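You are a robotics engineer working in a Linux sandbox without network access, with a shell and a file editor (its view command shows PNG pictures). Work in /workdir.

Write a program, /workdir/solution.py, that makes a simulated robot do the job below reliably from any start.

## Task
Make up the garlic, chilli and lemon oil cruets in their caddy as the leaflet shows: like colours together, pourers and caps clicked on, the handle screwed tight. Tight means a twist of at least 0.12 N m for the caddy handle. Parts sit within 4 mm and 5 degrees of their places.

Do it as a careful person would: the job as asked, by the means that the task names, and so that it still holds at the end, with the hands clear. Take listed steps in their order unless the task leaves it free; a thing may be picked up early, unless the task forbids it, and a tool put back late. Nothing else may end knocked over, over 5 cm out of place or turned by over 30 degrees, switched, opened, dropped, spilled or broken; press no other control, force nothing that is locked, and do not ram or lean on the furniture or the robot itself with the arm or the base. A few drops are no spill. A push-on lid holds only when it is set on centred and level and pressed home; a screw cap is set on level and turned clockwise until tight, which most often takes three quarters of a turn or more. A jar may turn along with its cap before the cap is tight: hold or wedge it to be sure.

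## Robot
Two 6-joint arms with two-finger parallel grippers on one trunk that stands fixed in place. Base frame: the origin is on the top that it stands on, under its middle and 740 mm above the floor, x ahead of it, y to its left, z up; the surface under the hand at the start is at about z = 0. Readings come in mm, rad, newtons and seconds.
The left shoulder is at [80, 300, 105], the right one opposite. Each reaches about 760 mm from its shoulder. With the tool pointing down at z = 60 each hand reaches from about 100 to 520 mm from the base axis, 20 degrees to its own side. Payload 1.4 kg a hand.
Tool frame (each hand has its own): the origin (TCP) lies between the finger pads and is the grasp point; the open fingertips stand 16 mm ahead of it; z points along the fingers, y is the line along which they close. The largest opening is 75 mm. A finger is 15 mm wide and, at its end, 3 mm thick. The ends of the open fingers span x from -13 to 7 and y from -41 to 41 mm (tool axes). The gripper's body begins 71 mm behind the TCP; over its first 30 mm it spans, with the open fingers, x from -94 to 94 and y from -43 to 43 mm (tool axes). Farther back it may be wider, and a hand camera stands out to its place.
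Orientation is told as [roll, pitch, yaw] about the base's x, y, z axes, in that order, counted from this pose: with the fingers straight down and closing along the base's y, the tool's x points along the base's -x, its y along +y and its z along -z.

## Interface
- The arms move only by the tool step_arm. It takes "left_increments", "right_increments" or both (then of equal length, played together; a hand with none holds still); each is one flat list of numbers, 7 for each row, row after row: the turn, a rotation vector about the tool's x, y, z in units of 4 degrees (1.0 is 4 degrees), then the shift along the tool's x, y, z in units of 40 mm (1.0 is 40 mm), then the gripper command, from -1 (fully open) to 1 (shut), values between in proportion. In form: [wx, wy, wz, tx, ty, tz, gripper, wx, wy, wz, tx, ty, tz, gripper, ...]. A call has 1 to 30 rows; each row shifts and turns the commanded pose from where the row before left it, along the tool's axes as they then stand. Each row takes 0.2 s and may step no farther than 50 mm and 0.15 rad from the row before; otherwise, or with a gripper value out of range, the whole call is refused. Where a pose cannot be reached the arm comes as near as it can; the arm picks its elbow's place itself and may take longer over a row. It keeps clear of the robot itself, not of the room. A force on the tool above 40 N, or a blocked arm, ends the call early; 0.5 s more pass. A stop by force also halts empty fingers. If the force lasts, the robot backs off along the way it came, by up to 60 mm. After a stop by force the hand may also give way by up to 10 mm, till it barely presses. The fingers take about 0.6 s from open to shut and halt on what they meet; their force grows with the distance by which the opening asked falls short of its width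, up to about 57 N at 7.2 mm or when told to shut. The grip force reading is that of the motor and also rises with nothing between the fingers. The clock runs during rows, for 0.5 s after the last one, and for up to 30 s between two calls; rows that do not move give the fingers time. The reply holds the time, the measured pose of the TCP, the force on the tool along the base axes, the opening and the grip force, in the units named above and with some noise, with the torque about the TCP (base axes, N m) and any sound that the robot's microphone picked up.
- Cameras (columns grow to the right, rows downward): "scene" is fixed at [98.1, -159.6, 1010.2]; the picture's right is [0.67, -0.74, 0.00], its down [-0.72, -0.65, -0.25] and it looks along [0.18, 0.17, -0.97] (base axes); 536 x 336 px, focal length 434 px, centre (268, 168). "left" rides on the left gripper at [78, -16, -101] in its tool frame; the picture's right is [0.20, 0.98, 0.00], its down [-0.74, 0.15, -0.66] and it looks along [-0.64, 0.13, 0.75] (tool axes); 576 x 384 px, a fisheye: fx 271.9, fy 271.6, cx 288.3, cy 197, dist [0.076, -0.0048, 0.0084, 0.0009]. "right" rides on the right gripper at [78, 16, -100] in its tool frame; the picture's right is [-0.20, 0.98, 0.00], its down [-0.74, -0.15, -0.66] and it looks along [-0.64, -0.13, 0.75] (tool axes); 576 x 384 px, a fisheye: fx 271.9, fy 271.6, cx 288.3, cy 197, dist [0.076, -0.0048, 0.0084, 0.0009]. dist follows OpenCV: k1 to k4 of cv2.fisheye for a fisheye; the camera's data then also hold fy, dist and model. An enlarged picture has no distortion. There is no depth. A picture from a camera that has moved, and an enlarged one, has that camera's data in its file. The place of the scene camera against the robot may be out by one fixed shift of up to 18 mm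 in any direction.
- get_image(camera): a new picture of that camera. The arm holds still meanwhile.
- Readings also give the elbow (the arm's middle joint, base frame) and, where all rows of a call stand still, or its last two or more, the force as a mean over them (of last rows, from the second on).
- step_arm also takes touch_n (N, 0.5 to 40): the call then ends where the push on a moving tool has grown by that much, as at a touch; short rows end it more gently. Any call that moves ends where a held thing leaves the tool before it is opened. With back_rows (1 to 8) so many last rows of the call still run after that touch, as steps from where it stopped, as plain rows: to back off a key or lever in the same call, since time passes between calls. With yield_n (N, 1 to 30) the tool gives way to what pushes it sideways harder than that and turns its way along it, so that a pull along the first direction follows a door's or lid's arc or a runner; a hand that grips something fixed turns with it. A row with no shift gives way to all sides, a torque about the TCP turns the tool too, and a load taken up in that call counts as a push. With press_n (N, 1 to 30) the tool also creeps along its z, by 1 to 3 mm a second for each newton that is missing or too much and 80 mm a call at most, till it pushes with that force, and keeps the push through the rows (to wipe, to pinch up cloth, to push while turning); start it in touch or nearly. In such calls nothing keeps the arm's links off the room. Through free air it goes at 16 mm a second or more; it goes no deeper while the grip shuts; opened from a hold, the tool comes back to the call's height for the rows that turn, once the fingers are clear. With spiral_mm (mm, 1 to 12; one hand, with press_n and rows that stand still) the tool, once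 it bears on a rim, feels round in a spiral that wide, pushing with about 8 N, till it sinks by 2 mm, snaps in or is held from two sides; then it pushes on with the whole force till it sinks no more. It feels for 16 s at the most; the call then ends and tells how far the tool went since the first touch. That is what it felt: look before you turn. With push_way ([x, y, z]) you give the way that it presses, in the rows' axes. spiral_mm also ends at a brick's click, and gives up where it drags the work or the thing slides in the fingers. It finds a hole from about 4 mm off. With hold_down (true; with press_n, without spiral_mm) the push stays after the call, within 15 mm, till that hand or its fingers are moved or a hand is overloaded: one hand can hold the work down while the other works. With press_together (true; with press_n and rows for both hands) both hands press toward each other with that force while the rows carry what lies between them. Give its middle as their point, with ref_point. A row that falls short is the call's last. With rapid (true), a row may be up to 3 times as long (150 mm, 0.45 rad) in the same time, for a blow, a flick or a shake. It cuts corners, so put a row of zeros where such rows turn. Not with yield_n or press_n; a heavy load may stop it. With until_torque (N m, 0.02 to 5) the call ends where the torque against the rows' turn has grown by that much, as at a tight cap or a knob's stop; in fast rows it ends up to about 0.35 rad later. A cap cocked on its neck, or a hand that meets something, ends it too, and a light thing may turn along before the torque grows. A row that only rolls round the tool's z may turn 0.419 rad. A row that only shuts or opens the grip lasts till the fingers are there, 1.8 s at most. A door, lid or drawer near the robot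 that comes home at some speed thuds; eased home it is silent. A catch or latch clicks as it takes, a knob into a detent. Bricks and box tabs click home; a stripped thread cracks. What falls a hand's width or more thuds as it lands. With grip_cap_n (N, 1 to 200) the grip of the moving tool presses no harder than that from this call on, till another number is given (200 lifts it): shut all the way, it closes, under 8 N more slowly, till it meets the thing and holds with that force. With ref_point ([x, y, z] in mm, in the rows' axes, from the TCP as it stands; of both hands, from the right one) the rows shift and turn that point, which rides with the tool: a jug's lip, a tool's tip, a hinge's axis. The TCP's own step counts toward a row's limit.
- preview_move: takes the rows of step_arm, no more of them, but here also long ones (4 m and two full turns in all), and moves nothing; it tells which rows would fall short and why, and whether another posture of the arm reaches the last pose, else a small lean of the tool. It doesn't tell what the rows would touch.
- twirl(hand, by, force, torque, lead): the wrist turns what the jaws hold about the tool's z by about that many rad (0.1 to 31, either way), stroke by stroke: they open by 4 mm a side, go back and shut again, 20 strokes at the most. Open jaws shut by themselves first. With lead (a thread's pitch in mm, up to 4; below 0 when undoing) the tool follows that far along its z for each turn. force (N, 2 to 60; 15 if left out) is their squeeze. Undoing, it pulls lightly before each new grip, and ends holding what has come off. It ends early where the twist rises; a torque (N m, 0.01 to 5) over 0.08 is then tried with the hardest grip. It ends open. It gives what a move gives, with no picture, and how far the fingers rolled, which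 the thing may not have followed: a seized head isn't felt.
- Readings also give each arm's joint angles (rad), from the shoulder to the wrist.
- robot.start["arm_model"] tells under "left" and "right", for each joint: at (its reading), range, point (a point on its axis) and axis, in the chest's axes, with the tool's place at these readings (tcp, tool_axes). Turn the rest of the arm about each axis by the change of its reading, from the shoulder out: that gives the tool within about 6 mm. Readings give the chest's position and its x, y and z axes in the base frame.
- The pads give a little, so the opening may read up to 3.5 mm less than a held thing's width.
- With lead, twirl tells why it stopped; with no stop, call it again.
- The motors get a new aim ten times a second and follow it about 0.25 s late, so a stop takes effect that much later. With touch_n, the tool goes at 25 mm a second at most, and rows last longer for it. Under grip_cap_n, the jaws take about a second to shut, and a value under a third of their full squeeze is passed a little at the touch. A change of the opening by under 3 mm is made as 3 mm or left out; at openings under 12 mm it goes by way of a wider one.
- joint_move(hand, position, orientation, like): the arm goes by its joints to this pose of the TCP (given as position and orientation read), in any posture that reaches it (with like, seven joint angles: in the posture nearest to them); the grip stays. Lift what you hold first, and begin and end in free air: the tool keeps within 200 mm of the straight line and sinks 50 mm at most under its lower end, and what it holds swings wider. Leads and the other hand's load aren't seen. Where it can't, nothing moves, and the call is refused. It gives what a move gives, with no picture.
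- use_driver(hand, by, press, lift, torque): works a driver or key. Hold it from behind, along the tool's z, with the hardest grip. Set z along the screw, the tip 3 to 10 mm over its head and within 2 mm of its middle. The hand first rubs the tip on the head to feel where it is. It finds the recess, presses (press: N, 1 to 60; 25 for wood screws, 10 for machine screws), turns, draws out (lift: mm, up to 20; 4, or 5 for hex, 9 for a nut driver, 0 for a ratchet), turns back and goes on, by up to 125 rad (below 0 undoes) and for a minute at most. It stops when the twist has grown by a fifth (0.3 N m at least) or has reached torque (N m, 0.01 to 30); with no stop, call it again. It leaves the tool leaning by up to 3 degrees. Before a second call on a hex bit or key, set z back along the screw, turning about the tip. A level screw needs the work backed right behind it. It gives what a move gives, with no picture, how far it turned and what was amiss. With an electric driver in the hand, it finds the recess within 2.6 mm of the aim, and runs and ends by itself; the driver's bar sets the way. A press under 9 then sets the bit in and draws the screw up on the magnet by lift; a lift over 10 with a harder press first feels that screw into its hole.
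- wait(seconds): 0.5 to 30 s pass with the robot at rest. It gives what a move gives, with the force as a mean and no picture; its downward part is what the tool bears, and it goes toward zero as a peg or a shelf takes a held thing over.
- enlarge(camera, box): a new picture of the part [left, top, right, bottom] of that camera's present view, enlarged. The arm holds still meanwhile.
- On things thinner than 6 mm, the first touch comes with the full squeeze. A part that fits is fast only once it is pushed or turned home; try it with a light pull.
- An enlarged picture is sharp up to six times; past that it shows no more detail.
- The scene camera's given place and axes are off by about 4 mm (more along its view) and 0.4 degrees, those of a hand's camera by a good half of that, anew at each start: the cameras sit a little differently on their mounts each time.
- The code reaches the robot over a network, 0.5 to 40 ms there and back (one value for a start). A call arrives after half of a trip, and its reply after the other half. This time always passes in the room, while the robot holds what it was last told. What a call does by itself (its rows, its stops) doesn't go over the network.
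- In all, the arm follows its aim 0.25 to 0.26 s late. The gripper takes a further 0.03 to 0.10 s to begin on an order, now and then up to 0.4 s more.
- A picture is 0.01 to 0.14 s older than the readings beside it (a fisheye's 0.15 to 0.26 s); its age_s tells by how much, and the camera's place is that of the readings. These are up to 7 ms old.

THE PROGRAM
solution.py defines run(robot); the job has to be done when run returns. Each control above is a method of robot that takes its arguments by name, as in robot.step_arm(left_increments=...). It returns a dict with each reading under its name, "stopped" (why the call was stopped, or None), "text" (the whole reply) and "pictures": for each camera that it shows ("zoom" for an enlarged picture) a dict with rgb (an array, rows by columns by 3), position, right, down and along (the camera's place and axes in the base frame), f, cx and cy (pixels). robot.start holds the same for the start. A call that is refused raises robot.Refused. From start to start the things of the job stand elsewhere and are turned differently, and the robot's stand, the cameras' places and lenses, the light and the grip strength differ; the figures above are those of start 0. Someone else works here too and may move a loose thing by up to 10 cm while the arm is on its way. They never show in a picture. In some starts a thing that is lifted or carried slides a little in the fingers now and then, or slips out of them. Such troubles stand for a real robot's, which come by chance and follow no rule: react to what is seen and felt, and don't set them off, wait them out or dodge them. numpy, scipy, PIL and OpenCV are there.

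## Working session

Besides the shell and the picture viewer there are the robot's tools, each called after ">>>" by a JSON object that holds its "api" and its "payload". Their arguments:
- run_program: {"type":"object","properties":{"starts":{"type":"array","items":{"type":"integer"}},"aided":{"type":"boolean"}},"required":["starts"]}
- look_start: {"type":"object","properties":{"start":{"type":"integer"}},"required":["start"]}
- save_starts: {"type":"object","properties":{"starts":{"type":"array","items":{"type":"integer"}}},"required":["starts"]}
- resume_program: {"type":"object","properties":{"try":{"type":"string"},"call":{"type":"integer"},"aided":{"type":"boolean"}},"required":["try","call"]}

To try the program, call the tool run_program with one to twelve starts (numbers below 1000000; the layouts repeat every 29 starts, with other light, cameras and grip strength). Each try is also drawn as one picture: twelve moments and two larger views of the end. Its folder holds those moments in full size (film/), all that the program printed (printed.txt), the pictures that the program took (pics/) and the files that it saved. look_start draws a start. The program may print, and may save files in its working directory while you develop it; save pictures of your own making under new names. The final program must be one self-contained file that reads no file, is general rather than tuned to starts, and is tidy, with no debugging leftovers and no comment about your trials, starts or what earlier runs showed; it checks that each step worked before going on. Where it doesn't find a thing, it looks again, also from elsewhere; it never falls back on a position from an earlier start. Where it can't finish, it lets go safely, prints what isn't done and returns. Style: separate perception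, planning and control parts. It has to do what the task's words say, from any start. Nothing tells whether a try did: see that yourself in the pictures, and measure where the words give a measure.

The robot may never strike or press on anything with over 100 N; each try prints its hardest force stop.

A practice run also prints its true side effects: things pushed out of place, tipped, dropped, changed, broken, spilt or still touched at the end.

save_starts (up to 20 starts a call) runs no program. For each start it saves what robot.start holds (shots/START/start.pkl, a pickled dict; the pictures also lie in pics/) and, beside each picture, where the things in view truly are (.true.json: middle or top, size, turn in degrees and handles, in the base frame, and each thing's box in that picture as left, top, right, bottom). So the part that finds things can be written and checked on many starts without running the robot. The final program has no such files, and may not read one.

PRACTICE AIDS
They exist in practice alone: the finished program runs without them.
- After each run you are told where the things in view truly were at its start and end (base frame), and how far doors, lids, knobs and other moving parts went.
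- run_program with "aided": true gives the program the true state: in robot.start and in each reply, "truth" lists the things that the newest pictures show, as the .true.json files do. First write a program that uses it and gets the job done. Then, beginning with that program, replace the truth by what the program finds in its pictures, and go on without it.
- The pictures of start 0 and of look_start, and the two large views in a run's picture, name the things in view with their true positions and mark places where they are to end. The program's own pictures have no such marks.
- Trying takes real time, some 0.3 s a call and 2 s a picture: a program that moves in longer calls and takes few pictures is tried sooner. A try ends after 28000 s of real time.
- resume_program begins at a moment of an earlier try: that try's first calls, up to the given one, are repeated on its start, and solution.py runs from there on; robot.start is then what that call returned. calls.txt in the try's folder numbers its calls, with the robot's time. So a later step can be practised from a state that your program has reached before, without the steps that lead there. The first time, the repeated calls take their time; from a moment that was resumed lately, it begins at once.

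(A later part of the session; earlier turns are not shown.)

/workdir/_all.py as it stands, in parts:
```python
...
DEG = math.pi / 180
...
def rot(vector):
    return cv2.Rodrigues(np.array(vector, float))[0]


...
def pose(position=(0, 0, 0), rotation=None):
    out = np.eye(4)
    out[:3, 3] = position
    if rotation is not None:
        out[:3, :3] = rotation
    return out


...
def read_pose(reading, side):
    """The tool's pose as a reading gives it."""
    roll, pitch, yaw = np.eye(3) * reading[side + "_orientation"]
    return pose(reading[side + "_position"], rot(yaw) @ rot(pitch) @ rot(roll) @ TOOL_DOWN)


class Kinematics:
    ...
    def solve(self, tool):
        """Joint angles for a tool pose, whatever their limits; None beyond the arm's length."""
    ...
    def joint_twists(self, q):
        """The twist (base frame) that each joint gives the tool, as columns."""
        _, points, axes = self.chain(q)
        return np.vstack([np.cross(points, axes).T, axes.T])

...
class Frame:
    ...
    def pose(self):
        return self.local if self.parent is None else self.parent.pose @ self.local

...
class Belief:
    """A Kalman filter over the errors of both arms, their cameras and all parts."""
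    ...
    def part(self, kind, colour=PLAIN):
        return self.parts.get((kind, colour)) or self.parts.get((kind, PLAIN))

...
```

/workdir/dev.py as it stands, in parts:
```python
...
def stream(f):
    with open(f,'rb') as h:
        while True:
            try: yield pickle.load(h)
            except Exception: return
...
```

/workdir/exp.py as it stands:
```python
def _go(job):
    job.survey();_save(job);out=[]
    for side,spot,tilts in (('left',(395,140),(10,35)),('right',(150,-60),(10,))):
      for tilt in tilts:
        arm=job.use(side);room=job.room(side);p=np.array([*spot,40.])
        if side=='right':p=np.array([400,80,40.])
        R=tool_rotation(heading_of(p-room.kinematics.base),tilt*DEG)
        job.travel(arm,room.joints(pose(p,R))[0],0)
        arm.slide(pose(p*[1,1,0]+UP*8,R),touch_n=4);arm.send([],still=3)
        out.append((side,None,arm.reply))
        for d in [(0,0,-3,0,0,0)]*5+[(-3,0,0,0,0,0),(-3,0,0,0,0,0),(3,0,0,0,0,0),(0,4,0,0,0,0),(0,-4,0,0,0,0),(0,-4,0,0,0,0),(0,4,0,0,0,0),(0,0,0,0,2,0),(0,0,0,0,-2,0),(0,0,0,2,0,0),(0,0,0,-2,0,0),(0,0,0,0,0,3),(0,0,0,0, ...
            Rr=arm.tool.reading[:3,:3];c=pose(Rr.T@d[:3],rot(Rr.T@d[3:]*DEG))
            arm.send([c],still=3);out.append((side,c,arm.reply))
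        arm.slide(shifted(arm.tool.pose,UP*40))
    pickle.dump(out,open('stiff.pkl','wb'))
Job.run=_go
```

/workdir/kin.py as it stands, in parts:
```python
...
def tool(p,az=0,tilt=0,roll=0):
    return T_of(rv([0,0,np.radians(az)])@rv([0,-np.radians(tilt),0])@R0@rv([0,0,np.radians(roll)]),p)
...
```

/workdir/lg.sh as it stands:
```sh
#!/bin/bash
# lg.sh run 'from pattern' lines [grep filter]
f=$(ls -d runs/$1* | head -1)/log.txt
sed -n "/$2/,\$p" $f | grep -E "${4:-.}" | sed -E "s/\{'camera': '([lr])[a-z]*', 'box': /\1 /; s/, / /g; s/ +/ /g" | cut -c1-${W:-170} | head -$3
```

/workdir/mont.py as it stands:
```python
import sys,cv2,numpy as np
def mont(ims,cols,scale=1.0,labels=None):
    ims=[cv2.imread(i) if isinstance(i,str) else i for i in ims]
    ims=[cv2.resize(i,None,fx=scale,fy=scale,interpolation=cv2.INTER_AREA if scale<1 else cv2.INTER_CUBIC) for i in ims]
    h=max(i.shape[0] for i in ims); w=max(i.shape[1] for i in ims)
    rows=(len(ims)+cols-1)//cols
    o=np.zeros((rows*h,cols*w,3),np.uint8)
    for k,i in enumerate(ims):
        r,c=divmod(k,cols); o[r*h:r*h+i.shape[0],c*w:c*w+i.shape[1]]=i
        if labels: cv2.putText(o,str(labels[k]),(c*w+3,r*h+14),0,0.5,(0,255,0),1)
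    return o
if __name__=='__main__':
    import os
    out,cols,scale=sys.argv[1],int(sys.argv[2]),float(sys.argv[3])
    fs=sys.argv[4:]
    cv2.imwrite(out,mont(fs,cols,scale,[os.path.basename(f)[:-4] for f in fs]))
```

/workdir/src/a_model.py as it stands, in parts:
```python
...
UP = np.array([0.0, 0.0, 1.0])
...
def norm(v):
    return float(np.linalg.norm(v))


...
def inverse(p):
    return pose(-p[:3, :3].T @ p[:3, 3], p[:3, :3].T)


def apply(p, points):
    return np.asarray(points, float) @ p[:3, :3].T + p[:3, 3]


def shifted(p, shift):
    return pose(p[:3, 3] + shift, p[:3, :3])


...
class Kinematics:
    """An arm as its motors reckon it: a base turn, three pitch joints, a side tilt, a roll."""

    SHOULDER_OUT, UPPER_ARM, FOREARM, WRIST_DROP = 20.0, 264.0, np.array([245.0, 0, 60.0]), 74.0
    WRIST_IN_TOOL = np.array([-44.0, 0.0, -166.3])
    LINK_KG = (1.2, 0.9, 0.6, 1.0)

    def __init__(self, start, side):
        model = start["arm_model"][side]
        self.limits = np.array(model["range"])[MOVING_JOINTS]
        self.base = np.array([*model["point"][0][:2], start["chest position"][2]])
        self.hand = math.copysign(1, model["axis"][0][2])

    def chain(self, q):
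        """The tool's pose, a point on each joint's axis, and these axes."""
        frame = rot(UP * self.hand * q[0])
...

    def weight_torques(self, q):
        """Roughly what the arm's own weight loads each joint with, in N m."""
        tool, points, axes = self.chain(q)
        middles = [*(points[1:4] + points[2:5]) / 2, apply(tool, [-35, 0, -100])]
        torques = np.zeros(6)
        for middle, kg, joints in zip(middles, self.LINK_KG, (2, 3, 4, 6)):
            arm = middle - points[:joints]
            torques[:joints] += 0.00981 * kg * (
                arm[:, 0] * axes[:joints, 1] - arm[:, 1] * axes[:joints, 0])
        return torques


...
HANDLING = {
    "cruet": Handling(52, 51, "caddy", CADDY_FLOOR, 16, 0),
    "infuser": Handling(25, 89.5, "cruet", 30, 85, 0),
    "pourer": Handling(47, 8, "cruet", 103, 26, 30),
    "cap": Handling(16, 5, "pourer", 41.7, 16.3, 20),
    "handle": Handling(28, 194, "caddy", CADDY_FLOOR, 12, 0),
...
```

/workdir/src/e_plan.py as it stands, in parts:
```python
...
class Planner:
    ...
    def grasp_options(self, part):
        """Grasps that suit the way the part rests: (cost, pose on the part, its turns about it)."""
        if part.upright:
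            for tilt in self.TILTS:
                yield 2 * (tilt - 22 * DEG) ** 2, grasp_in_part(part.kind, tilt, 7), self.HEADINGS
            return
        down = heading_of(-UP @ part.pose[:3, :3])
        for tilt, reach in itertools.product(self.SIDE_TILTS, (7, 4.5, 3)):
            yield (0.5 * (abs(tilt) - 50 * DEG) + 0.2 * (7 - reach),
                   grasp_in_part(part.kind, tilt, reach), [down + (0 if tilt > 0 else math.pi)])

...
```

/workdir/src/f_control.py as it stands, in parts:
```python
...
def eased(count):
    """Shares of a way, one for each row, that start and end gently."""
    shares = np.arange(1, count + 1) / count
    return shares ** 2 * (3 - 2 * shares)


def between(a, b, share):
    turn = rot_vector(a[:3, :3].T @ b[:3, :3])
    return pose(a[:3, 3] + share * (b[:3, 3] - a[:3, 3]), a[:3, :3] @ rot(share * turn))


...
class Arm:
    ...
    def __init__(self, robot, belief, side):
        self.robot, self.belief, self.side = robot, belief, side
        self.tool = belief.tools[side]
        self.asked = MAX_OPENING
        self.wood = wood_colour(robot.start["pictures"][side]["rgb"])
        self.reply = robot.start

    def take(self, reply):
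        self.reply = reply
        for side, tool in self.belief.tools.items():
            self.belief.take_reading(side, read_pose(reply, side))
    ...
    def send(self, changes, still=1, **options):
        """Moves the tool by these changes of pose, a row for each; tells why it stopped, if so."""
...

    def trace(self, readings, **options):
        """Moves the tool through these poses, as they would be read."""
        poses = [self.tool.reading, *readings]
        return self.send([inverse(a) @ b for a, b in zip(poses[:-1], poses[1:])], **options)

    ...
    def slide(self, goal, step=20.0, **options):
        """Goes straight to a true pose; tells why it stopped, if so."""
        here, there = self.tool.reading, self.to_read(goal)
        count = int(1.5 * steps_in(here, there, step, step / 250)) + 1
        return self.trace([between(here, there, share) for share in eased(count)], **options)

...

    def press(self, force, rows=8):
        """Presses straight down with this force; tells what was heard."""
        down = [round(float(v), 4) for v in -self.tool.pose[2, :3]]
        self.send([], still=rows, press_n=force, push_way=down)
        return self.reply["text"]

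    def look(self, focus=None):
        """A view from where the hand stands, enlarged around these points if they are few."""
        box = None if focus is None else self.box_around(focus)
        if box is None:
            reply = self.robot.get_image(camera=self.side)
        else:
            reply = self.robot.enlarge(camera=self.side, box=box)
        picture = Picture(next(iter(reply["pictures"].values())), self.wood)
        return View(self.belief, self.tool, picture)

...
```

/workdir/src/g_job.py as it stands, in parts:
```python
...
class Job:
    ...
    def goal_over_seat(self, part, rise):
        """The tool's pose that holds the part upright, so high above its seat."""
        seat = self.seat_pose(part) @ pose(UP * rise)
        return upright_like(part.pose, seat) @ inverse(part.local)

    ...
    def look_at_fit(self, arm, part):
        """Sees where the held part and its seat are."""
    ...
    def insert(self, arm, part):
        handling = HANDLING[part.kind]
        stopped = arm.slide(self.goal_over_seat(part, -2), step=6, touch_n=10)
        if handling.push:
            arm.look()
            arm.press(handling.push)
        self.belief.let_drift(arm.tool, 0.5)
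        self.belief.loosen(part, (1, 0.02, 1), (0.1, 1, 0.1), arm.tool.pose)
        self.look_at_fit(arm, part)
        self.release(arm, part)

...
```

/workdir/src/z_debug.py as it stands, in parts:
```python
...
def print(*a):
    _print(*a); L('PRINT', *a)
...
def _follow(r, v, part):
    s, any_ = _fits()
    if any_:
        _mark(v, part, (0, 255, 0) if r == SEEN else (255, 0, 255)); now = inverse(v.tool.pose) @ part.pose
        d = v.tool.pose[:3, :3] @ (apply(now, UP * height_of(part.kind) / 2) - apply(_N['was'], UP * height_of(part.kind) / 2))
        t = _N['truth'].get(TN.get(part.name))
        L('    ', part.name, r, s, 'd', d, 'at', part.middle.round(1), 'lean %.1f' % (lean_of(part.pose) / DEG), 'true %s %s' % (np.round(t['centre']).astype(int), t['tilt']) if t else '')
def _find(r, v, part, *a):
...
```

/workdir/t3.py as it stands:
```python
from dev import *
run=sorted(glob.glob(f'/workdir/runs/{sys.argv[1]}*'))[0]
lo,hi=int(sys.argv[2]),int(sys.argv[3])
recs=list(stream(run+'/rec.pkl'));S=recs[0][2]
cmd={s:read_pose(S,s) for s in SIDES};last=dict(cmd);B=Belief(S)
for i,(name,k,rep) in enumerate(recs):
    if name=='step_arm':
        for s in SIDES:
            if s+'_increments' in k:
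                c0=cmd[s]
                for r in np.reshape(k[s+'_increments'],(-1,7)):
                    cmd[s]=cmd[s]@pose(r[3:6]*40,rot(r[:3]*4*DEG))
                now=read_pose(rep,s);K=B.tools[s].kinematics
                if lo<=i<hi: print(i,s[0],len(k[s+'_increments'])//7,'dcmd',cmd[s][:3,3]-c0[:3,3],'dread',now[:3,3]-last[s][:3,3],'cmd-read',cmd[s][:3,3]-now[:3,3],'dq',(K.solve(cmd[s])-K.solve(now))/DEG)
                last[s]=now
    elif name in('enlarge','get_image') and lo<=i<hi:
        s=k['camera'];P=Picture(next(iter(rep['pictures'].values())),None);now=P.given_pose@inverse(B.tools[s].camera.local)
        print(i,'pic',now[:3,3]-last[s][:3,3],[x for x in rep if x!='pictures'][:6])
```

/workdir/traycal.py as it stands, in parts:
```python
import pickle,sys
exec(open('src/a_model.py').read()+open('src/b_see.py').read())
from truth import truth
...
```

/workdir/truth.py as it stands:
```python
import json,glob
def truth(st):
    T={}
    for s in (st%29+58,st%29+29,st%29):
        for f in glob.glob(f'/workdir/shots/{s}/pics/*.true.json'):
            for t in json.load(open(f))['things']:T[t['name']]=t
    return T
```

```bash
cd /workdir && cat > t6.py <<'E'
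from dev import *
run=sorted(glob.glob(f'/workdir/runs/{sys.argv[1]}*'))[0]
recs=list(stream(run+'/rec.pkl'));S=recs[0][2];B=Belief(S);s='left';K=B.tools[s].kinematics
cmd=None;D=[];T=[];seg=[];g=0
for i,(name,k,rep) in enumerate(recs):
    if name!='step_arm' or s+'_increments' not in k: continue
    rows=np.reshape(k[s+'_increments'],(-1,7));now=read_pose(rep,s)
    if 'touch_n' in k: cmd=now;g+=1;continue
    if cmd is None or len(rows)>4: cmd=None;continue
    for r in rows: cmd=cmd@pose(r[3:6]*40,rot(r[:3]*4*DEG))
    q=K.solve(now);J=K.joint_twists(q)
    F=np.array(rep[s+'_mean force']) if s+'_mean force' in rep else np.array(rep[s+'_ft_force']);M=np.array(rep[s+'_torque'])*1000+np.cross(now[:3,3],F)
    D.append(K.solve(cmd)-q);T.append(-J.T@np.r_[F,M]/1000);seg.append(g)
    if g==2: print(i,'p',now[:3,3],'F',F,'M',rep[s+'_torque'],'dq',D[-1]/DEG,'T',T[-1])
D=np.array(D);T=np.array(T);seg=np.array(seg)
for g in set(seg):
  for j in range(6):
    d,t=D[seg==g,j],T[seg==g,j];a=np.polyfit(d,t,1);print(g,j,'k %.1f  off %.2f  res %.3f  sd %.3f corr %.2f'%(a[0],a[1],np.std(t-np.polyval(a,d)),t.std(),np.corrcoef(d,t)[0,1]))
E
python3 t6.py 015
```

```text
49 p [401.6 137.5  20.7] F [-0.86  0.68  1.58] M [0.01, 0.0, 0.0] dq [-0.08  0.02 -0.   -0.02  0.02  0.03] T [ 0.09  0.47  0.15 -0.05 -0.05  0.02]
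50 p [402.  138.3  20.5] F [-2.79  0.75  3.12] M [0.02, 0.06, 0.05] dq [-0.01  0.31  0.48 -0.9  -0.11  0.08] T [-0.14  0.82 -0.02 -0.32  0.06 -0.07]
51 p [402.  138.3  20.3] F [-2.96  1.21  6.  ] M [0.03, 0.06, 0.01] dq [-0.01  0.68  0.82 -1.6  -0.11  0.08] T [-0.05  1.81  0.8  -0.08  0.02 -0.01]
52 p [402.  138.4  20.1] F [-4.61  2.29  8.84] M [0.09, 0.13, 0.01] dq [ 0.02  1.09  1.07 -2.21 -0.11  0.01] T [ 0.05  2.57  0.97 -0.26 -0.05  0.01]
53 p [402.1 138.4  20. ] F [-5.63  2.46 11.23] M [0.07, 0.11, 0.02] dq [ 0.06  1.43  1.49 -3.04  0.03  0.18] T [-0.05  3.37  1.43 -0.18  0.   -0.01]
54 p [402.1 138.4  19.8] F [-6.32  2.56 13.6 ] M [0.14, 0.16, 0.01] dq [ 0.04  1.88  1.68 -3.56 -0.06  0.07] T [-0.14  4.09  1.91 -0.12  0.01  0.01]
55 p [401.6 137.6  19.8] F [-4.87  2.59 10.86] M [0.05, 0.2, 0.04] dq [ 0.14  1.57  1.84 -3.01  0.12  0.29] T [ 0.13  3.22  1.47 -0.13 -0.04 -0.05]
56 p [401.1 137.4  19.8] F [-4.11  3.09 11.65] M [0.06, 0.14, -0.02] dq [ 0.32  1.39  1.74 -2.16  0.23  0.43] T [ 0.37  3.59  1.96  0.14 -0.16  0.06]
57 p [401.5 138.1  19.7] F [-7.09  3.27 10.44] M [0.02, 0.07, 0.02] dq [ 0.2   1.91  1.12 -2.06  0.08  0.24] T [-0.01  3.    0.67 -0.51  0.01 -0.03]
58 p [401.9 139.2  19.8] F [-5.89  1.73 10.42] M [0.08, 0.09, 0.01] dq [-0.23  1.6   1.5  -2.13 -0.12 -0.1 ] T [-0.35  3.1   1.23 -0.19  0.12 -0.03]
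59 p [401.3 138.1  19.7] F [-8.38  4.27 11.63] M [0.0, 0.05, -0.06] dq [ 0.3   1.89  1.21 -2.24  0.39  0.41] T [ 0.04  3.31  0.54 -0.7   0.01  0.04]
60 p [401.2 136.9  19.6] F [-8.55  5.21 11.96] M [-0.01, 0.08, -0.1] dq [ 0.53  2.06  1.07 -2.44  0.14  0.69] T [ 0.28  3.37  0.42 -0.81 -0.09  0.1 ]
61 p [401.6 138.3  19.8] F [-6.02  2.51 11.16] M [0.08, 0.12, 0.0] dq [ 0.13  1.79  1.45 -2.55 -0.1   0.37] T [-0.12  3.3   1.29 -0.24  0.02  0.  ]
62 p [401.9 138.4  19.9] F [-6.45  2.91  9.35] M [0.05, 0.03, 0.02] dq [-0.05  2.08  0.73 -1.41 -0.58  0.43] T [-0.03  2.7   0.57 -0.53 -0.01 -0.  ]
63 p [401.2 137.7  19.8] F [-4.98  2.67 11.21] M [0.08, 0.15, -0.01] dq [ 0.19  1.75  1.56 -2.74  0.25  0.24] T [ 0.09  3.36  1.57 -0.08 -0.04  0.02]
64 p [401.  136.9  19.7] F [-7.1   4.05  9.71] M [0.0, 0.06, -0.04] dq [ 0.02  1.9   1.1  -2.    0.07  0.04] T [ 0.18  2.73  0.31 -0.7  -0.11  0.06]
65 p [401.4 138.1  19.8] F [-5.82  2.9  11.3 ] M [0.07, 0.09, -0.04] dq [-0.25  1.86  1.29 -2.35 -0.9   0.31] T [ 0.01  3.38  1.37 -0.18 -0.05  0.06]
66 p [401.  136.9  19.9] F [-4.92  3.34  9.26] M [0.05, 0.16, -0.02] dq [-0.01  1.9   1.23 -2.21  0.1   0.43] T [ 0.32  2.65  0.85 -0.34 -0.16  0.06]
67 p [401.9 138.2  19.9] F [-5.81  1.91  9.58] M [0.05, 0.08, 0.03] dq [-0.04  1.87  1.24 -2.15 -0.58  0.08] T [-0.26  2.82  0.97 -0.27  0.08 -0.04]
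68 p [402.1 138.5  19.8] F [-8.73  3.18 11.19] M [0.06, 0.06, 0.04] dq [-0.12  2.34  0.73 -2.23 -0.44  0.1 ] T [-0.28  3.14  0.41 -0.75  0.08 -0.05]
69 p [402.4 138.6  19.9] F [-6.99  2.51  8.04] M [0.04, 0.03, 0.06] dq [-0.08  1.78  0.7  -1.87 -0.43  0.04] T [-0.21  2.21  0.05 -0.7   0.05 -0.06]
70 p [402.4 138.3  20.1] F [-5.81  2.    5.93] M [0.07, 0.0, 0.03] dq [-0.11  1.39  0.4  -1.17 -0.37  0.11] T [-0.22  1.58 -0.19 -0.65  0.04 -0.01]
71 p [402.7 138.3  20.1] F [-4.45  1.47  2.92] M [0.01, 0.03, 0.05] dq [-0.11  0.94  0.1  -0.43 -0.45  0.02] T [-0.17  0.62 -0.68 -0.69  0.06 -0.07]
72 p [404.  137.3  21.1] F [-2.1   0.89  0.56] M [-0.01, -0.02, 0.05] dq [-0.15  0.42  0.1   0.22 -0.4   0.07] T [ 0.01  0.03 -0.58 -0.4  -0.02 -0.04]
73 p [403.5 137.5  21.5] F [-1.57  0.47 -0.11] M [0.02, -0.04, 0.02] dq [-0.16  0.06 -0.04  0.42 -0.41  0.07] T [-0.07 -0.15 -0.57 -0.33  0.   -0.  ]
74 p [403.4 138.1  22.1] F [-0.97  0.41 -0.73] M [0.0, -0.01, -0.01] dq [-0.07 -0.31 -0.1   0.57 -0.36  0.14] T [-0.03 -0.34 -0.6  -0.3   0.01  0.01]
75 p [402.1 138.9  59.1] F [ 0.8  0.3 -0.3] M [-0.01, -0.03, 0.01] dq [-0.   -0.61 -0.22  0.56 -0.14  0.2 ] T [ 0.24 -0.05  0.11  0.13 -0.11  0.02]
1 0 k 53.4  off 0.18  res 0.107  sd 0.161 corr 0.75
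1 1 k 80.5  off 0.32  res 0.539  sd 1.028 corr 0.85
1 2 k 75.6  off 0.17  res 0.484  sd 0.878 corr 0.83
1 3 k -0.4  off -0.22  res 0.370  sd 0.370 corr -0.01
1 4 k -0.1  off -0.05  res 0.055  sd 0.055 corr -0.01
1 5 k 7.9  off -0.00  res 0.024  sd 0.032 corr 0.66
2 0 k 34.0  off -0.02  res 0.150  sd 0.182 corr 0.57
2 1 k 84.4  off 0.34  res 0.613  sd 1.328 corr 0.89
2 2 k 64.9  off -0.41  res 0.314  sd 0.759 corr 0.91
2 3 k 0.3  off -0.33  res 0.267  sd 0.267 corr 0.02
2 4 k -5.4  off -0.03  res 0.063  sd 0.069 corr -0.40
2 5 k 8.6  off -0.03  res 0.034  sd 0.043 corr 0.62
```

```bash
cd /workdir
python3 - <<'E'
def sub(p,a,b):
    s=open(p).read(); assert a in s,(p,a); open(p,'w').write(s.replace(a,b))
sub('src/a_model.py','''    LINK_KG = (1.2, 0.9, 0.6, 1.0)
''','''    LINK_KG = (1.2, 0.9, 0.6, 1.0)
    STIFFNESS = np.array([80, 80, 80, 10, 10, 10]) * 1000.0
''')
sub('src/a_model.py','''    def weight_torques(self, q):''','''    def aim_for(self, tool, force, point):
        """The pose to command so that the soft arm stands at tool and pushes so at a point."""
        q = self.solve(tool)
        torques = self.joint_twists(q).T @ np.r_[force, np.cross(point, force)]
        return self.chain(q + torques / self.STIFFNESS)[0]

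    def weight_torques(self, q):''')
s=open('src/f_control.py').read()
a=s.index('    def press(self');b=s.index('    def look(self')
s=s[:a]+'''    def press(self, point, most):
        """Pushes straight down through a point, harder and harder; tells whether it clicked."""
        start = command = self.tool.reading
        point, clicked = apply(start @ inverse(self.tool.pose), point), False
        for force in np.arange(3, most + 1, 3):
            here = shifted(start, UP * (self.tool.reading[2, 3] - start[2, 3]))
            if norm(self.tool.reading[:3, 3] - here[:3, 3]) > 6:
                break
            aim = self.tool.kinematics.aim_for(here, -force * UP, point)
            stopped = self.send([inverse(command) @ aim], still=0)
            command = self.tool.reading if stopped else aim
            clicked = "snap" in self.heard or "click" in self.heard
            if stopped or clicked:
                break
        here = shifted(start, UP * (self.tool.reading[2, 3] - start[2, 3]))
        self.trace([between(command, here, share) for share in eased(4)], command)
        return clicked

'''+s[b:]
s=s.replace('''    def trace(self, readings, **options):
        """Moves the tool through these poses, as they would be read."""
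        poses = [self.tool.reading, *readings]''','''    def trace(self, readings, start=None, **options):
        """Moves the tool through these poses, as they would be read."""
        poses = [self.tool.reading if start is None else start, *readings]''')
s=s.replace('''        self.reply = robot.start

    def take(self, reply):
        self.reply = reply
''','''        self.reply, self.heard = robot.start, ""

    def take(self, reply):
        self.reply, self.heard = reply, str(reply.get("heard", ""))
''')
open('src/f_control.py','w').write(s)
sub('src/g_job.py','''        stopped = arm.slide(self.goal_over_seat(part, -2), step=6, touch_n=10)
        if handling.push:
            arm.look()
            arm.press(handling.push)
''','''        stopped = arm.slide(self.goal_over_seat(part, 0 if handling.push else -2), step=6, touch_n=10)
        if handling.push:
            self.look_at_fit(arm, part)
            arm.press(part.middle, handling.push)
''')
sub('src/e_plan.py','''                yield 2 * (tilt - 22 * DEG) ** 2,''','''                yield 4 * (tilt - (10 if HANDLING[part.kind].push else 20) * DEG) ** 2,''')
sub('src/z_debug.py',"""'true %s %s' % (np.round(t['centre']).astype(int), t['tilt'])""","""'true %s %s' % (np.round(t['centre'], 1), t['tilt'])""")
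E
rm exp.py; echo 'Job.ORDER=("cruet","infuser","pourer","cap")' > exp.py; python3 build.py
```

```text
(no output)
```

>>> {"api": "run_program", "payload": {"starts": [1], "aided": true}}

```text
start 1: the program ran to its end; ended at 237 s after 139 calls; force stops 0; side effects: oc lemon is still touched; picture: runs/016_start1/film.png
truly, at the start (base frame, mm): cruet caddy middle [251.0, 138.0, 15.0], turned -3.0 degrees; garlic oil cruet middle [258.0, 337.0, 62.0], turned -90.0 degrees; garlic infuser middle [390.0, -180.0, 54.0], turned -90.0 degrees; chilli oil cruet middle [370.0, 337.0, 62.0], turned -90.0 degrees; chilli infuser middle [390.0, -30.0, 54.0], turned -90.0 degrees; lemon oil cruet middle [280.0, 435.0, 62.0], turned -90.0 degrees; lemon infuser middle [390.0, -105.0, 54.0], turned -90.0 degrees; white pourer middle [312.0, -105.0, 33.0], turned -90.0 degrees; white spout cap middle [246.0, -35.0, 15.0], turned -90.0 degrees; red pourer middle [312.0, -183.0, 33.0], turned -90.0 degrees; red spout cap middle [246.0, -105.0, 15.0], turned -90.0 degrees; yellow pourer middle [312.0, -27.0, 33.0], turned -90.0 degrees; yellow spout cap middle [248.0, -149.0, 12.0], turned -61.0 degrees; caddy handle middle [385.0, 435.0, 114.0], turned -90.0 degrees; cruet tray middle [320.0, 385.0, 13.0], turned -90.0 degrees; pourer tray middle [320.0, -105.0, 13.0], turned -90.0 degrees
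truly, at the end (base frame, mm): cruet caddy middle [251.0, 138.0, 15.0], turned -3.0 degrees; garlic oil cruet middle [254.0, 190.0, 72.0], turned -153.0 degrees; garlic infuser middle [391.0, -184.0, 55.0], turned -88.0 degrees; chilli oil cruet middle [205.0, 114.0, 72.0], turned -138.0 degrees; chilli infuser middle [390.0, -30.0, 54.0], turned -90.0 degrees; lemon oil cruet middle [229.0, 378.0, 264.0], turned -90.0 degrees; lemon infuser middle [392.0, -103.0, 54.0], turned -89.0 degrees; white pourer middle [312.0, -105.0, 33.0], turned -90.0 degrees; white spout cap middle [246.0, -35.0, 15.0], turned -90.0 degrees; red pourer middle [312.0, -183.0, 33.0], turned -90.0 degrees; red spout cap middle [246.0, -105.0, 15.0], turned -90.0 degrees; yellow pourer middle [312.0, -27.0, 33.0], turned -90.0 degrees; yellow spout cap middle [251.0, -150.0, 11.0], turned -24.0 degrees; caddy handle middle [385.0, 435.0, 114.0], turned -90.0 degrees; pourer tray middle [320.0, -105.0, 13.0], turned -90.0 degrees; leaflet middle [605.0, -147.0, 133.0], turned -91.0 degrees
Trying again: the white infuser is not where it was
Not done: no way to take the white infuser
calls 139 pics 42 cpu 60
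```

```bash
cd /workdir && ./lg.sh 016 "== make_up \['yellow cruet" 60 "PLAN|==|yellow cruet|white infuser|#|PRINT"
```

```text
== make_up ['yellow cruet'] cpu 21
== pick ['yellow cruet'] cpu 21
PLAN yellow cruet ('left' 'cost 0.0 tilt 20 open 68')
#86 step l n=22 t=130.1 p=[276.9 436.7 151.4] F=[-0.5 -1.0 -2.3] M=[0.0 -0.04 0.05] w=68.5 
#87 PIC 25 l [193 0 392 199]}
 yellow cruet seen m0.76 t0.67 s2 v1.00; d [-1.59 1.98 0.22] at [274.9 435. 61.6] lean 0.0 true [280. 435. 62.] 0
#88 step l n=6 t=132.1 p=[277.6 437.4 97.0] F=[-0.7 -0.3 -0.9] M=[-0.03 0.02 0.0] w=68.5 
#89 PIC 26 l [157 8 417 268]}
 yellow cruet seen m0.75 t0.75 s0 v1.00; d [-0.12 -0.41 -0.51] at [274.9 435. 61.6] lean 0.1 true [280. 435. 62.] 0
#90 step l n=3 t=134.0 p=[276.4 437.5 74.8] F=[-0.1 0.9 0.6] M=[0.01 -0.01 0.02] w=68.5 {'touch_n': 12} 
#91 PIC 27 l [140 26 423 309]}
 yellow cruet seen m0.80 t0.83 s0 v0.96; d [-0.08 0.03 0.26] at [274.9 434.9 61.6] lean 0.1 true [280. 435. 62.] 0
== grip ['' 'yellow cruet'] cpu 23
#92 step l n=3 t=136.0 p=[276.1 437.3 73.9] F=[-0.16 0.38 1.1] M=[-0.05 0.03 -0.01] w=51.2 
#93 step l n=4 t=137.4 p=[272.2 436.2 99.3] F=[-0.3 -0.1 -1.6] M=[-0.01 -0.06 0.04] w=51.2 
== deliver ['yellow cruet'] cpu 23
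#94 step l n=20 t=142.2 p=[288.5 112.4 115.3] F=[-0.2 -0.3 -0.8] M=[-0.02 0.0 -0.02] w=51.2 
#95 PIC 28 {'camera': 'left'}
 yellow cruet seen m0.76 t0.76 s0 v0.85; d [-0.05 -0.02 0.01] at [287.1 115.1 103. ] lean 0.9 true [292. 115. 103.] 1
 white infuser seen m0.61 t1.27 s0 v0.48; m0.60 t1.17 s0 v0.48; d [ 0.03 -0.06 -0.14] at [ 384.9 -180.8 53.6] lean 0.0 true [ 390. -180. 54.] 0
#96 step l n=2 t=143.9 p=[292.2 106.7 108.4] F=[1.3 -1.3 -0.6] M=[-0.02 -0.05 0.01] w=51.2 
#97 step l n=2 t=144.8 p=[290.4 106.4 107.1] F=[0.3 -1.1 0.4] M=[0.01 0.02 -0.02] w=51.2 
#98 PIC 29 l [148 11 419 282]}
 yellow cruet seen m0.82 t0.79 s0 v0.85; d [-0.01 0.04 0.12] at [289.1 109.2 94.8] lean 0.3 true [294. 109. 95.] 0
 REL yellow cruet off [ 0.42 0.19 23.04] lean 0.4 sig [0.33 0.29 0.37]
#99 step l n=2 t=146.0 p=[290.3 106.1 105.2] F=[0.4 -0.4 -0.7] M=[0.05 0.01 0.01] w=51.2 
#100 step l n=2 t=146.9 p=[290.8 105.4 104.9] F=[0.5 0.4 -1.9] M=[-0.01 -0.01 -0.07] w=51.2 
#101 step l n=2 t=147.8 p=[289.7 107.0 102.0] F=[1.3 -0.8 -1.2] M=[0.02 -0.02 0.01] w=51.2 
#102 step l n=2 t=148.8 p=[289.2 107.1 102.0] F=[-0.2 0.4 -1.4] M=[-0.03 -0.02 -0.02] w=51.2 
#103 PIC 30 l [151 17 416 282]}
 yellow cruet seen m0.82 t0.77 s0 v0.85; d [-0.03 0.01 0.04] at [287.7 109.7 89.8] lean 0.2 true [293. 110. 90.] 0
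 REL yellow cruet off [-1.13 0.73 18.07] lean 0.3 sig [0.31 0.26 0.35]
#104 step l n=2 t=149.9 p=[290.4 106.0 107.0] F=[-0.2 1.3 -0.6] M=[-0.01 -0.02 -0.02] w=51.2 
#105 step l n=2 t=150.9 p=[289.2 106.1 104.0] F=[-0.2 -0.4 -1.6] M=[0.0 0.04 -0.02] w=51.2 
#106 step l n=2 t=151.8 p=[289.4 106.3 104.0] F=[-1.2 0.2 -0.8] M=[-0.01 -0.03 0.02] w=51.2 
#107 step l n=2 t=152.7 p=[290.1 106.8 103.8] F=[-1.0 -0.3 -1.5] M=[-0.02 0.03 0.03] w=51.2 
#108 PIC 31 l [149 14 418 283]}
 yellow cruet seen m0.80 t0.76 s0 v0.85; d [-0.02 0.02 0.01] at [288.2 108.7 91.6] lean 0.2 true [293. 109. 92.] 0
 REL yellow cruet off [-0.59 -0.52 19.86] lean 0.2 sig [0.3 0.25 0.36]
#109 step l n=2 t=153.9 p=[290.4 107.1 103.9] F=[0.1 -0.7 -2.2] M=[0.03 0.0 0.03] w=51.2 
#110 step l n=2 t=154.8 p=[291.1 107.6 104.3] F=[0.2 0.3 -2.6] M=[0.01 -0.02 0.01] w=51.2 
#111 step l n=2 t=155.8 p=[291.0 107.6 104.3] F=[-0.2 -0.7 -1.3] M=[0.03 -0.03 0.0] w=51.2 
#112 step l n=2 t=156.7 p=[291.2 107.1 104.2] F=[0.8 0.1 -1.4] M=[0.03 0.01 0.03] w=51.2 
#113 PIC 32 l [148 12 418 282]}
 yellow cruet seen m0.79 t0.75 s0 v0.85; d [-0.02 0.01 0.02] at [289.3 109.2 92. ] lean 0.4 true [294. 109. 92.] 0
 REL yellow cruet off [ 0.7 -0.07 20.25] lean 0.3 sig [0.3 0.24 0.32]
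== insert ['' 'yellow cruet'] cpu 24
#114 step l n=7 t=158.9 p=[290.8 107.1 83.9] F=[-0.6 0.8 1.1] M=[0.01 0.04 0.02] w=51.2 {'touch_n': 10} 
#115 PIC 33 l [156 28 411 283]}
 yellow cruet seen m0.83 t0.77 s0 v0.80; d [-0.11 0.06 0.1 ] at [288.9 109.3 71.8] lean 0.2 true [294. 109. 72.] 0
 REL yellow cruet off [-0.04 -0.1 0.1 ] lean 0.1 sig [0.4 0.3 0.43]
== release ['' 'yellow cruet'] cpu 25
#116 step l n=3 t=160.5 p=[291.3 106.7 83.2] F=[-0.52 0.04 0.64] M=[0.04 0.02 0.0] w=64.3 
#117 step l n=3 t=161.7 p=[291.5 105.0 106.7] F=[-1.6 1.6 -2.2] M=[0.0 0.03 -0.02] w=64.3 
#118 PIC 34 l [149 0 429 280]}
 yellow cruet seen m0.78 t0.77 s0 v0.96; d [-0.02 0.1 0.21] at [288.9 109.4 71.9] lean 0.2 true [294. 109. 72.] 0
 REL yellow cruet off [-0.11 -0.02 0.19] lean 0.2 sig [0.35 0.33 0.44]
== make_up ['white infuser'] cpu 25
== pick ['white infuser'] cpu 25
PLAN white infuser ('left' 'cost 3.4 tilt 40 open 46')
```

```bash
cd /workdir && ./lg.sh 016 "== make_up \['white infuser" 30 "PLAN|==|white infuser|#|PRINT"; python3 mont.py view/a.png 3 0.5 runs/016_start1/ov/03[5-9].jpg runs/016_start1/film.png
```

```text
== make_up ['white infuser'] cpu 25
== pick ['white infuser'] cpu 25
PLAN white infuser ('left' 'cost 3.4 tilt 40 open 46')
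#119 step l n=22 t=168.3 p=[384.0 -173.9 165.1] F=[-1.8 3.1 -1.7] M=[0.01 -0.03 0.03] w=51.2 
#120 PIC 35 l [221 0 364 143]}
 white infuser missing m0.45 t0.07 s9 v0.93; m0.46 t0.07 s3 v0.93; d [0. 0. 0.] at [ 385. -180.8 53.5] lean 0.0 true [ 391. -185. 55.] 8
PRINT Trying again: the white infuser is not where it was
== search [''] cpu 27
#121 step l n=30 t=176.3 p=[255.3 379.9 286.8] F=[0.6 0.4 0.0] M=[0.04 -0.04 -0.01] w=51.2 
#122 step l n=4 t=177.7 p=[243.0 384.4 286.5] F=[0.5 0.0 -0.2] M=[0.03 -0.03 -0.01] w=51.2 
#123 step l n=3 t=178.9 p=[234.5 386.6 302.3] F=[-0.6 0.0 -1.8] M=[0.0 -0.01 -0.01] w=51.2 
#124 step r n=12 t=182.0 p=[180.2 -205.7 217.8] F=[0.6 1.9 2.4] M=[-0.03 0.04 -0.04] w=75.0 
#125 PIC 36 {'camera': 'right'}
 FIND white infuser () False m0.61 t1.53 s0 v0.96; m0.39 t1.70 s0 v0.97; m0.41 t1.82 s0 v0.86; m0.35 t1.43 s0 v0.88; 
 FIND white infuser (True,) False m0.42 t1.97 s0 v0.91; m0.55 t1.88 s0 v1.00; m0.52 t1.84 s0 v1.00; m0.40 t1.93 s0 v0.81; m0.37 t1.94 s0 v0.73; 
#126 step r n=11 t=190.4 p=[277.3 -57.0 217.0] F=[-0.7 -0.5 -0.9] M=[0.0 0.01 -0.01] w=75.0 
#127 PIC 37 {'camera': 'right'}
 FIND white infuser () False m0.33 t1.61 s0 v0.81; m0.28 t1.56 s0 v0.80; m0.37 t1.10 s0 v0.72; 
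 FIND white infuser (True,) False m0.49 t1.74 s0 v0.38; m0.32 t1.92 s0 v0.98; m0.46 t1.89 s0 v0.24; m0.38 t1.86 s0 v1.00; m0.50 t1.91 s0 v0.62; 
#128 step r n=9 t=197.2 p=[294.0 -85.1 183.2] F=[0.0 0.8 0.7] M=[0.02 0.05 -0.04] w=75.0 
#129 PIC 38 {'camera': 'right'}
 FIND white infuser () False m0.59 t1.60 s0 v0.96; m0.35 t1.26 s0 v1.00; m0.22 t1.57 s0 v0.94; 
 FIND white infuser (True,) False m0.41 t1.97 s0 v1.00; m0.47 t1.86 s0 v1.00; m0.31 t1.97 s0 v1.00; m0.35 t1.99 s0 v1.00; m0.39 t1.90 s0 v1.00; 
#130 step r n=10 t=204.0 p=[128.9 -166.5 194.9] F=[1.0 -0.6 1.0] M=[-0.02 -0.02 -0.02] w=75.0 
#131 PIC 39 {'camera': 'right'}
 FIND white infuser () False m0.39 t1.61 s0 v1.00; m0.44 t1.28 s0 v0.92; m0.36 t1.58 s0 v0.99; m0.51 t1.24 s0 v0.92; 
 FIND white infuser (True,) False m0.43 t2.00 s0 v1.00; m0.36 t2.00 s0 v1.00; m0.38 t2.00 s0 v1.00; m0.30 t2.00 s0 v1.00; m0.34 t1.99 s0 v1.00; 
#132 step r n=17 t=215.4 p=[156.3 -180.8 207.0] F=[1.8 -1.4 -1.0] M=[0.04 0.03 0.07] w=75.0 
#133 PIC 40 {'camera': 'right'}
 FIND white infuser () False m0.62 t1.61 s0 v0.95; m0.37 t1.45 s0 v1.00; m0.33 t1.22 s0 v1.00; 
```

View /workdir/runs/016_start1/film.png

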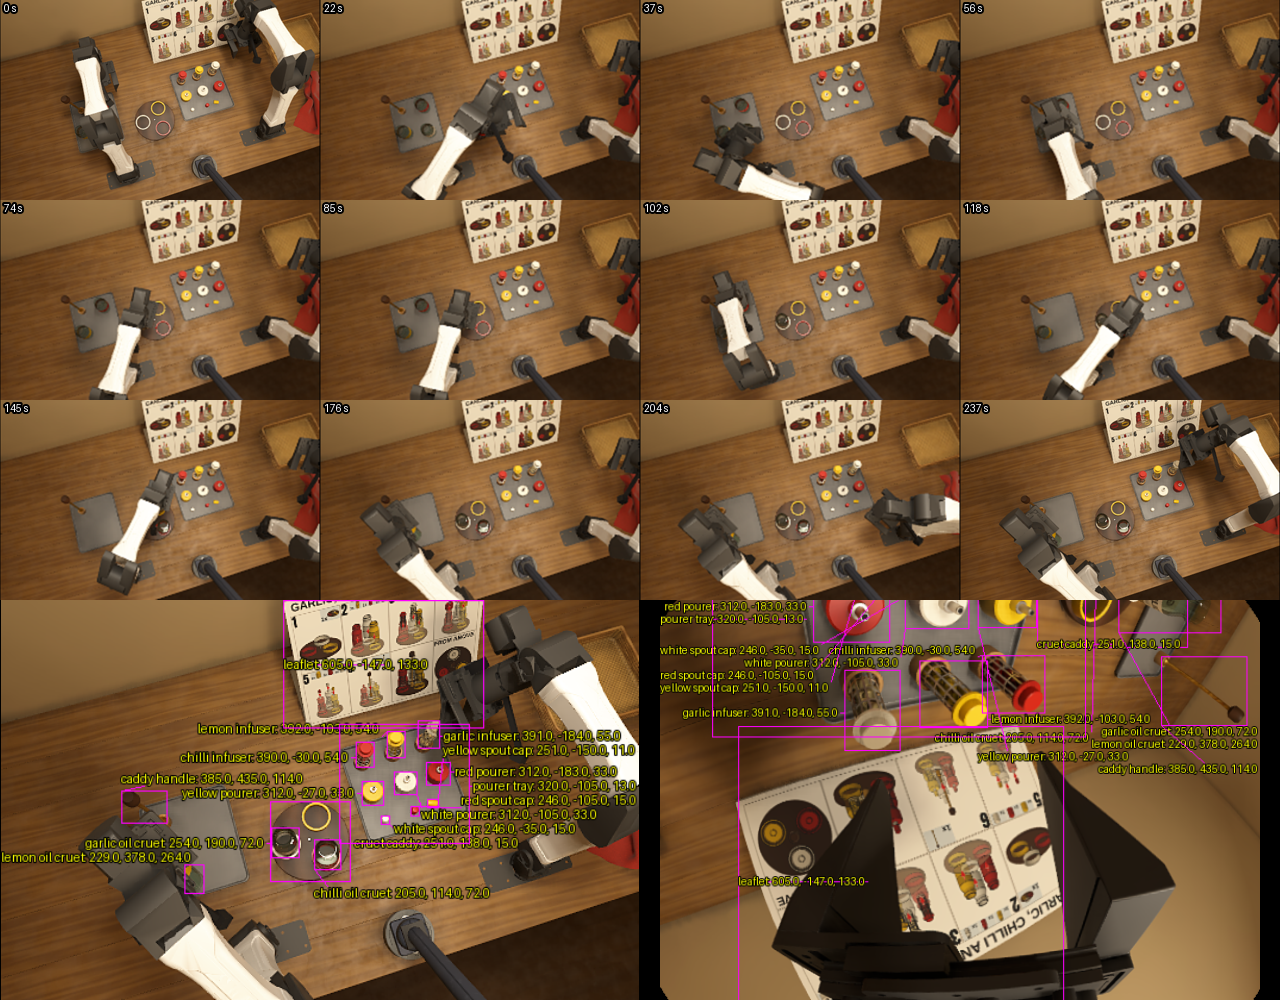

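```bash
cd /workdir && sed -i "s/'cmd-read',cmd\[s\]\[:3,3\]-now\[:3,3\],/'dqc',(K.solve(cmd[s])-K.solve(c0))\/DEG,'dqr',(K.solve(now)-K.solve(last[s]))\/DEG,/" t3.py && python3 t3.py 016 96 113 | grep -v pic | sed -E 's/ +/ /g'; python3 t3.py 016 28 45 | grep -v pic | sed -E 's/ +/ /g'
```

```text
96 l 2 dcmd [ 2. -5.66 -7.22] dread [ 3.7 -5.7 -6.9] dqc [ 0.01 1.23 0.48 -1.69 -0.93 0.34] dqr [ 0.02 1.25 0.46 -2. -0.59 0.16] dq [ 0.03 0.5 -1.17 0.1 -0.27 0.09]
97 l 2 dcmd [-2.32 0.02 -0.37] dread [-1.8 -0.3 -1.3] dqc [ 0.3 -0.38 0.43 -0.04 0.1 0.28] dqr [0.26 0.08 0.16 0.12 0.06 0.26] dq [ 0.06 0.05 -0.9 -0.06 -0.22 0.11]
99 l 2 dcmd [-0.4 -0.2 -3.05] dread [-0.1 -0.3 -1.9] dqc [ 0.08 0.02 0.68 -0.69 0.03 0.08] dqr [ 0.06 0.06 0.37 -0.43 0.02 0.06] dq [ 0.09 -0. -0.59 -0.31 -0.21 0.13]
100 l 2 dcmd [-0.31 0.14 -1.15] dread [ 0.5 -0.7 -0.3] dqc [ 0.02 -0.05 0.31 -0.25 0.01 0.02] dqr [ 0.03 -0.12 0.25 -0.47 -0.01 0.02] dq [ 0.07 0.07 -0.53 -0.09 -0.2 0.13]
101 l 2 dcmd [-1.11 1.15 -0.85] dread [-1.1 1.6 -2.9] dqc [-0.03 -0.33 0.5 -0.17 -0.01 -0.03] dqr [-0.08 -0.03 0.63 -0.24 0.03 0.04] dq [ 0.13 -0.22 -0.66 -0.01 -0.24 0.06]
102 l 2 dcmd [ 0.27 -0.69 2.08] dread [-0.5 0.1 0. ] dqc [ 0.07 0.1 -0.57 0.47 0.02 0.07] dqr [ 0.04 0.06 -0.08 0.2 -0.01 0.04] dq [ 0.16 -0.18 -1.15 0.25 -0.21 0.08]
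104 l 2 dcmd [ 1.1 -0.66 1.97] dread [ 1.2 -1.1 5. ] dqc [-0.04 0.24 -0.67 0.42 -0.02 -0.04] dqr [-0.04 -0.02 -1.07 0.78 -0.14 -0.16] dq [ 0.16 0.08 -0.75 -0.11 -0.09 0.2 ]
105 l 2 dcmd [-0.23 0.71 -3.04] dread [-1.2 0.1 -3. ] dqc [-0.08 -0.08 0.77 -0.68 -0.03 -0.07] dqr [ 0.17 -0.09 0.76 -0.59 0.11 0.17] dq [-0.09 0.09 -0.74 -0.2 -0.23 -0.03]
106 l 2 dcmd [ 0.97 0.56 -0.02] dread [0.2 0.2 0. ] dqc [-0.21 0.08 -0.07 -0.02 -0.07 -0.2 ] dqr [-0.05 0.01 -0.01 0. 0.02 0.06] dq [-0.25 0.17 -0.8 -0.22 -0.32 -0.29]
107 l 2 dcmd [ 0.77 0.35 -0.02] dread [ 0.7 0.5 -0.2] dqc [-0.15 0.08 -0.07 -0.02 -0.05 -0.14] dqr [-0.17 0.05 0. -0.06 -0.06 -0.16] dq [-0.23 0.2 -0.87 -0.18 -0.31 -0.28]
109 l 2 dcmd [0.59 0.57 0.14] dread [0.3 0.3 0.1] dqc [-0.16 0.01 -0.04 0.02 -0.06 -0.15] dqr [-0.09 0. -0.03 0.02 -0.03 -0.08] dq [-0.31 0.21 -0.89 -0.17 -0.34 -0.35]
110 l 2 dcmd [0.29 0.27 0.04] dread [0.7 0.5 0.4] dqc [-0.08 0.01 -0.02 0.01 -0.03 -0.07] dqr [-0.13 -0.06 -0.01 -0.04 0.02 -0.12] dq [-0.26 0.28 -0.89 -0.13 -0.39 -0.3 ]
111 l 2 dcmd [-0.56 -0.21 -0.36] dread [-0.1 0. 0. ] dqc [ 0.1 -0.05 0.13 -0.07 0.04 0.1 ] dqr [ 0.01 -0.02 0.02 0. 0. 0.01] dq [-0.17 0.24 -0.78 -0.2 -0.36 -0.21]
112 l 2 dcmd [-0.46 -0.21 -0.36] dread [ 0.2 -0.5 -0.1] dqc [ 0.09 -0.04 0.12 -0.07 0.03 0.08] dqr [ 0.06 0.06 -0.02 -0.09 0.03 0.05] dq [-0.13 0.14 -0.64 -0.18 -0.35 -0.18]
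28 l 3 dcmd [0. 0. 0.] dread [-1.2 -0.1 0.2] dqc [0. 0. 0. 0. 0. 0.] dqr [ 0.02 -0.3 0.12 0.17 -0.04 -0.41] dq [0.28 0.07 0.04 0.02 0.33 0.4 ]
29 l 4 dcmd [ 0.02 -0.09 30.01] dread [-2.8 0.6 26.7] dqc [ 0.03 -0.33 -6.65 6.95 0.01 0.03] dqr [-0.24 -0.11 -6.15 7.06 0.01 -0.23] dq [ 0.55 -0.15 -0.46 -0.09 0.32 0.66]
30 l 18 dcmd [ -0.4 -147.88 14.93] dread [ -0.5 -146.3 16.3] dqc [ 38.82 4.82 -5.87 -0.91 -7.96 -23.17] dqr [ 39.08 4.69 -6.16 -0.27 -7.76 -22.63] dq [ 0.28 -0.02 -0.17 -0.74 0.13 0.12]
32 l 2 dcmd [-0.43 -3.1 -8.97] dread [ 0.4 -3.1 -8.7] dqc [ 0.12 -0.01 2.09 -2.34 -0.74 0.39] dqr [ 0.2 -0.01 2.06 -2.47 -0.57 0.09] dq [ 0.21 -0.03 -0.13 -0.6 -0.04 0.42]
34 l 2 dcmd [-1.4 0.1 -4.59] dread [-1.8 0.7 -5.9] dqc [ 0.18 -0.28 1.21 -0.92 0.06 0.16] dqr [ 0.1 -0.15 1.38 -0.94 0.06 0.09] dq [ 0.28 -0.15 -0.3 -0.58 -0.03 0.49]
35 l 2 dcmd [ 0.65 -0.71 1.36] dread [ 0.3 -0.3 0.5] dqc [ 0.08 0.21 -0.43 0.22 0.03 0.07] dqr [ 0.02 -0.02 -0.08 -0.01 -0.02 -0.03] dq [ 0.33 0.07 -0.65 -0.35 0.02 0.6 ]
36 l 2 dcmd [ 0.25 -0.33 0.85] dread [ 0.6 -1.4 0.5] dqc [ 0.04 0.09 -0.24 0.16 0.02 0.04] dqr [ 0.16 0.29 -0.29 0.01 -0.08 0.09] dq [ 0.22 -0.14 -0.6 -0.2 0.11 0.55]
37 l 2 dcmd [-0.25 1.19 0.33] dread [-0.2 0.5 -0.1] dqc [-0.25 -0.19 0.04 0.16 -0.09 -0.23] dqr [-0.09 0.01 -0.01 0.11 -0.03 -0.08] dq [ 0.06 -0.34 -0.55 -0.15 0.05 0.4 ]
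39 l 2 dcmd [0.49 1.01 0.63] dread [1.5 0.3 1.4] dqc [-0.31 -0.02 -0.13 0.16 -0.11 -0.29] dqr [-0.21 -0.08 -0.2 -0.07 0.04 -0.13] dq [-0.04 -0.28 -0.48 0.07 -0.1 0.24]
40 l 2 dcmd [-1.42 0.8 -0.79] dread [-0.8 0.8 0.9] dqc [ 0.01 -0.37 0.4 -0.02 0. 0.01] dqr [-0.09 -0.43 0.09 0.17 -0.02 -0.02] dq [ 0.05 -0.23 -0.17 -0.12 -0.08 0.27]
41 l 2 dcmd [-0.79 0.12 -1.69] dread [-1.5 1.1 -2.3] dqc [ 0.08 -0.17 0.48 -0.31 0.03 0.08] dqr [-0.03 -0.04 0.47 -0.03 0.01 -0.04] dq [ 0.17 -0.36 -0.15 -0.4 -0.06 0.39]
42 l 2 dcmd [ 1.1 -1.23 0.66] dread [-0.2 -1. 0.1] dqc [ 0.14 0.36 -0.36 -0.01 0.05 0.13] dqr [ 0.27 0.08 -0.07 -0.01 0.06 0.14] dq [ 0.04 -0.08 -0.45 -0.4 -0.07 0.38]
44 l 2 dcmd [ 1.27 -0.48 0.59] dread [0.5 0. 0.5] dqc [-0.07 0.31 -0.32 0.01 -0.02 -0.06] dqr [-0.08 -0.01 -0.08 -0.02 -0.04 -0.07] dq [ 0.05 0.25 -0.68 -0.38 -0.06 0.39]
```

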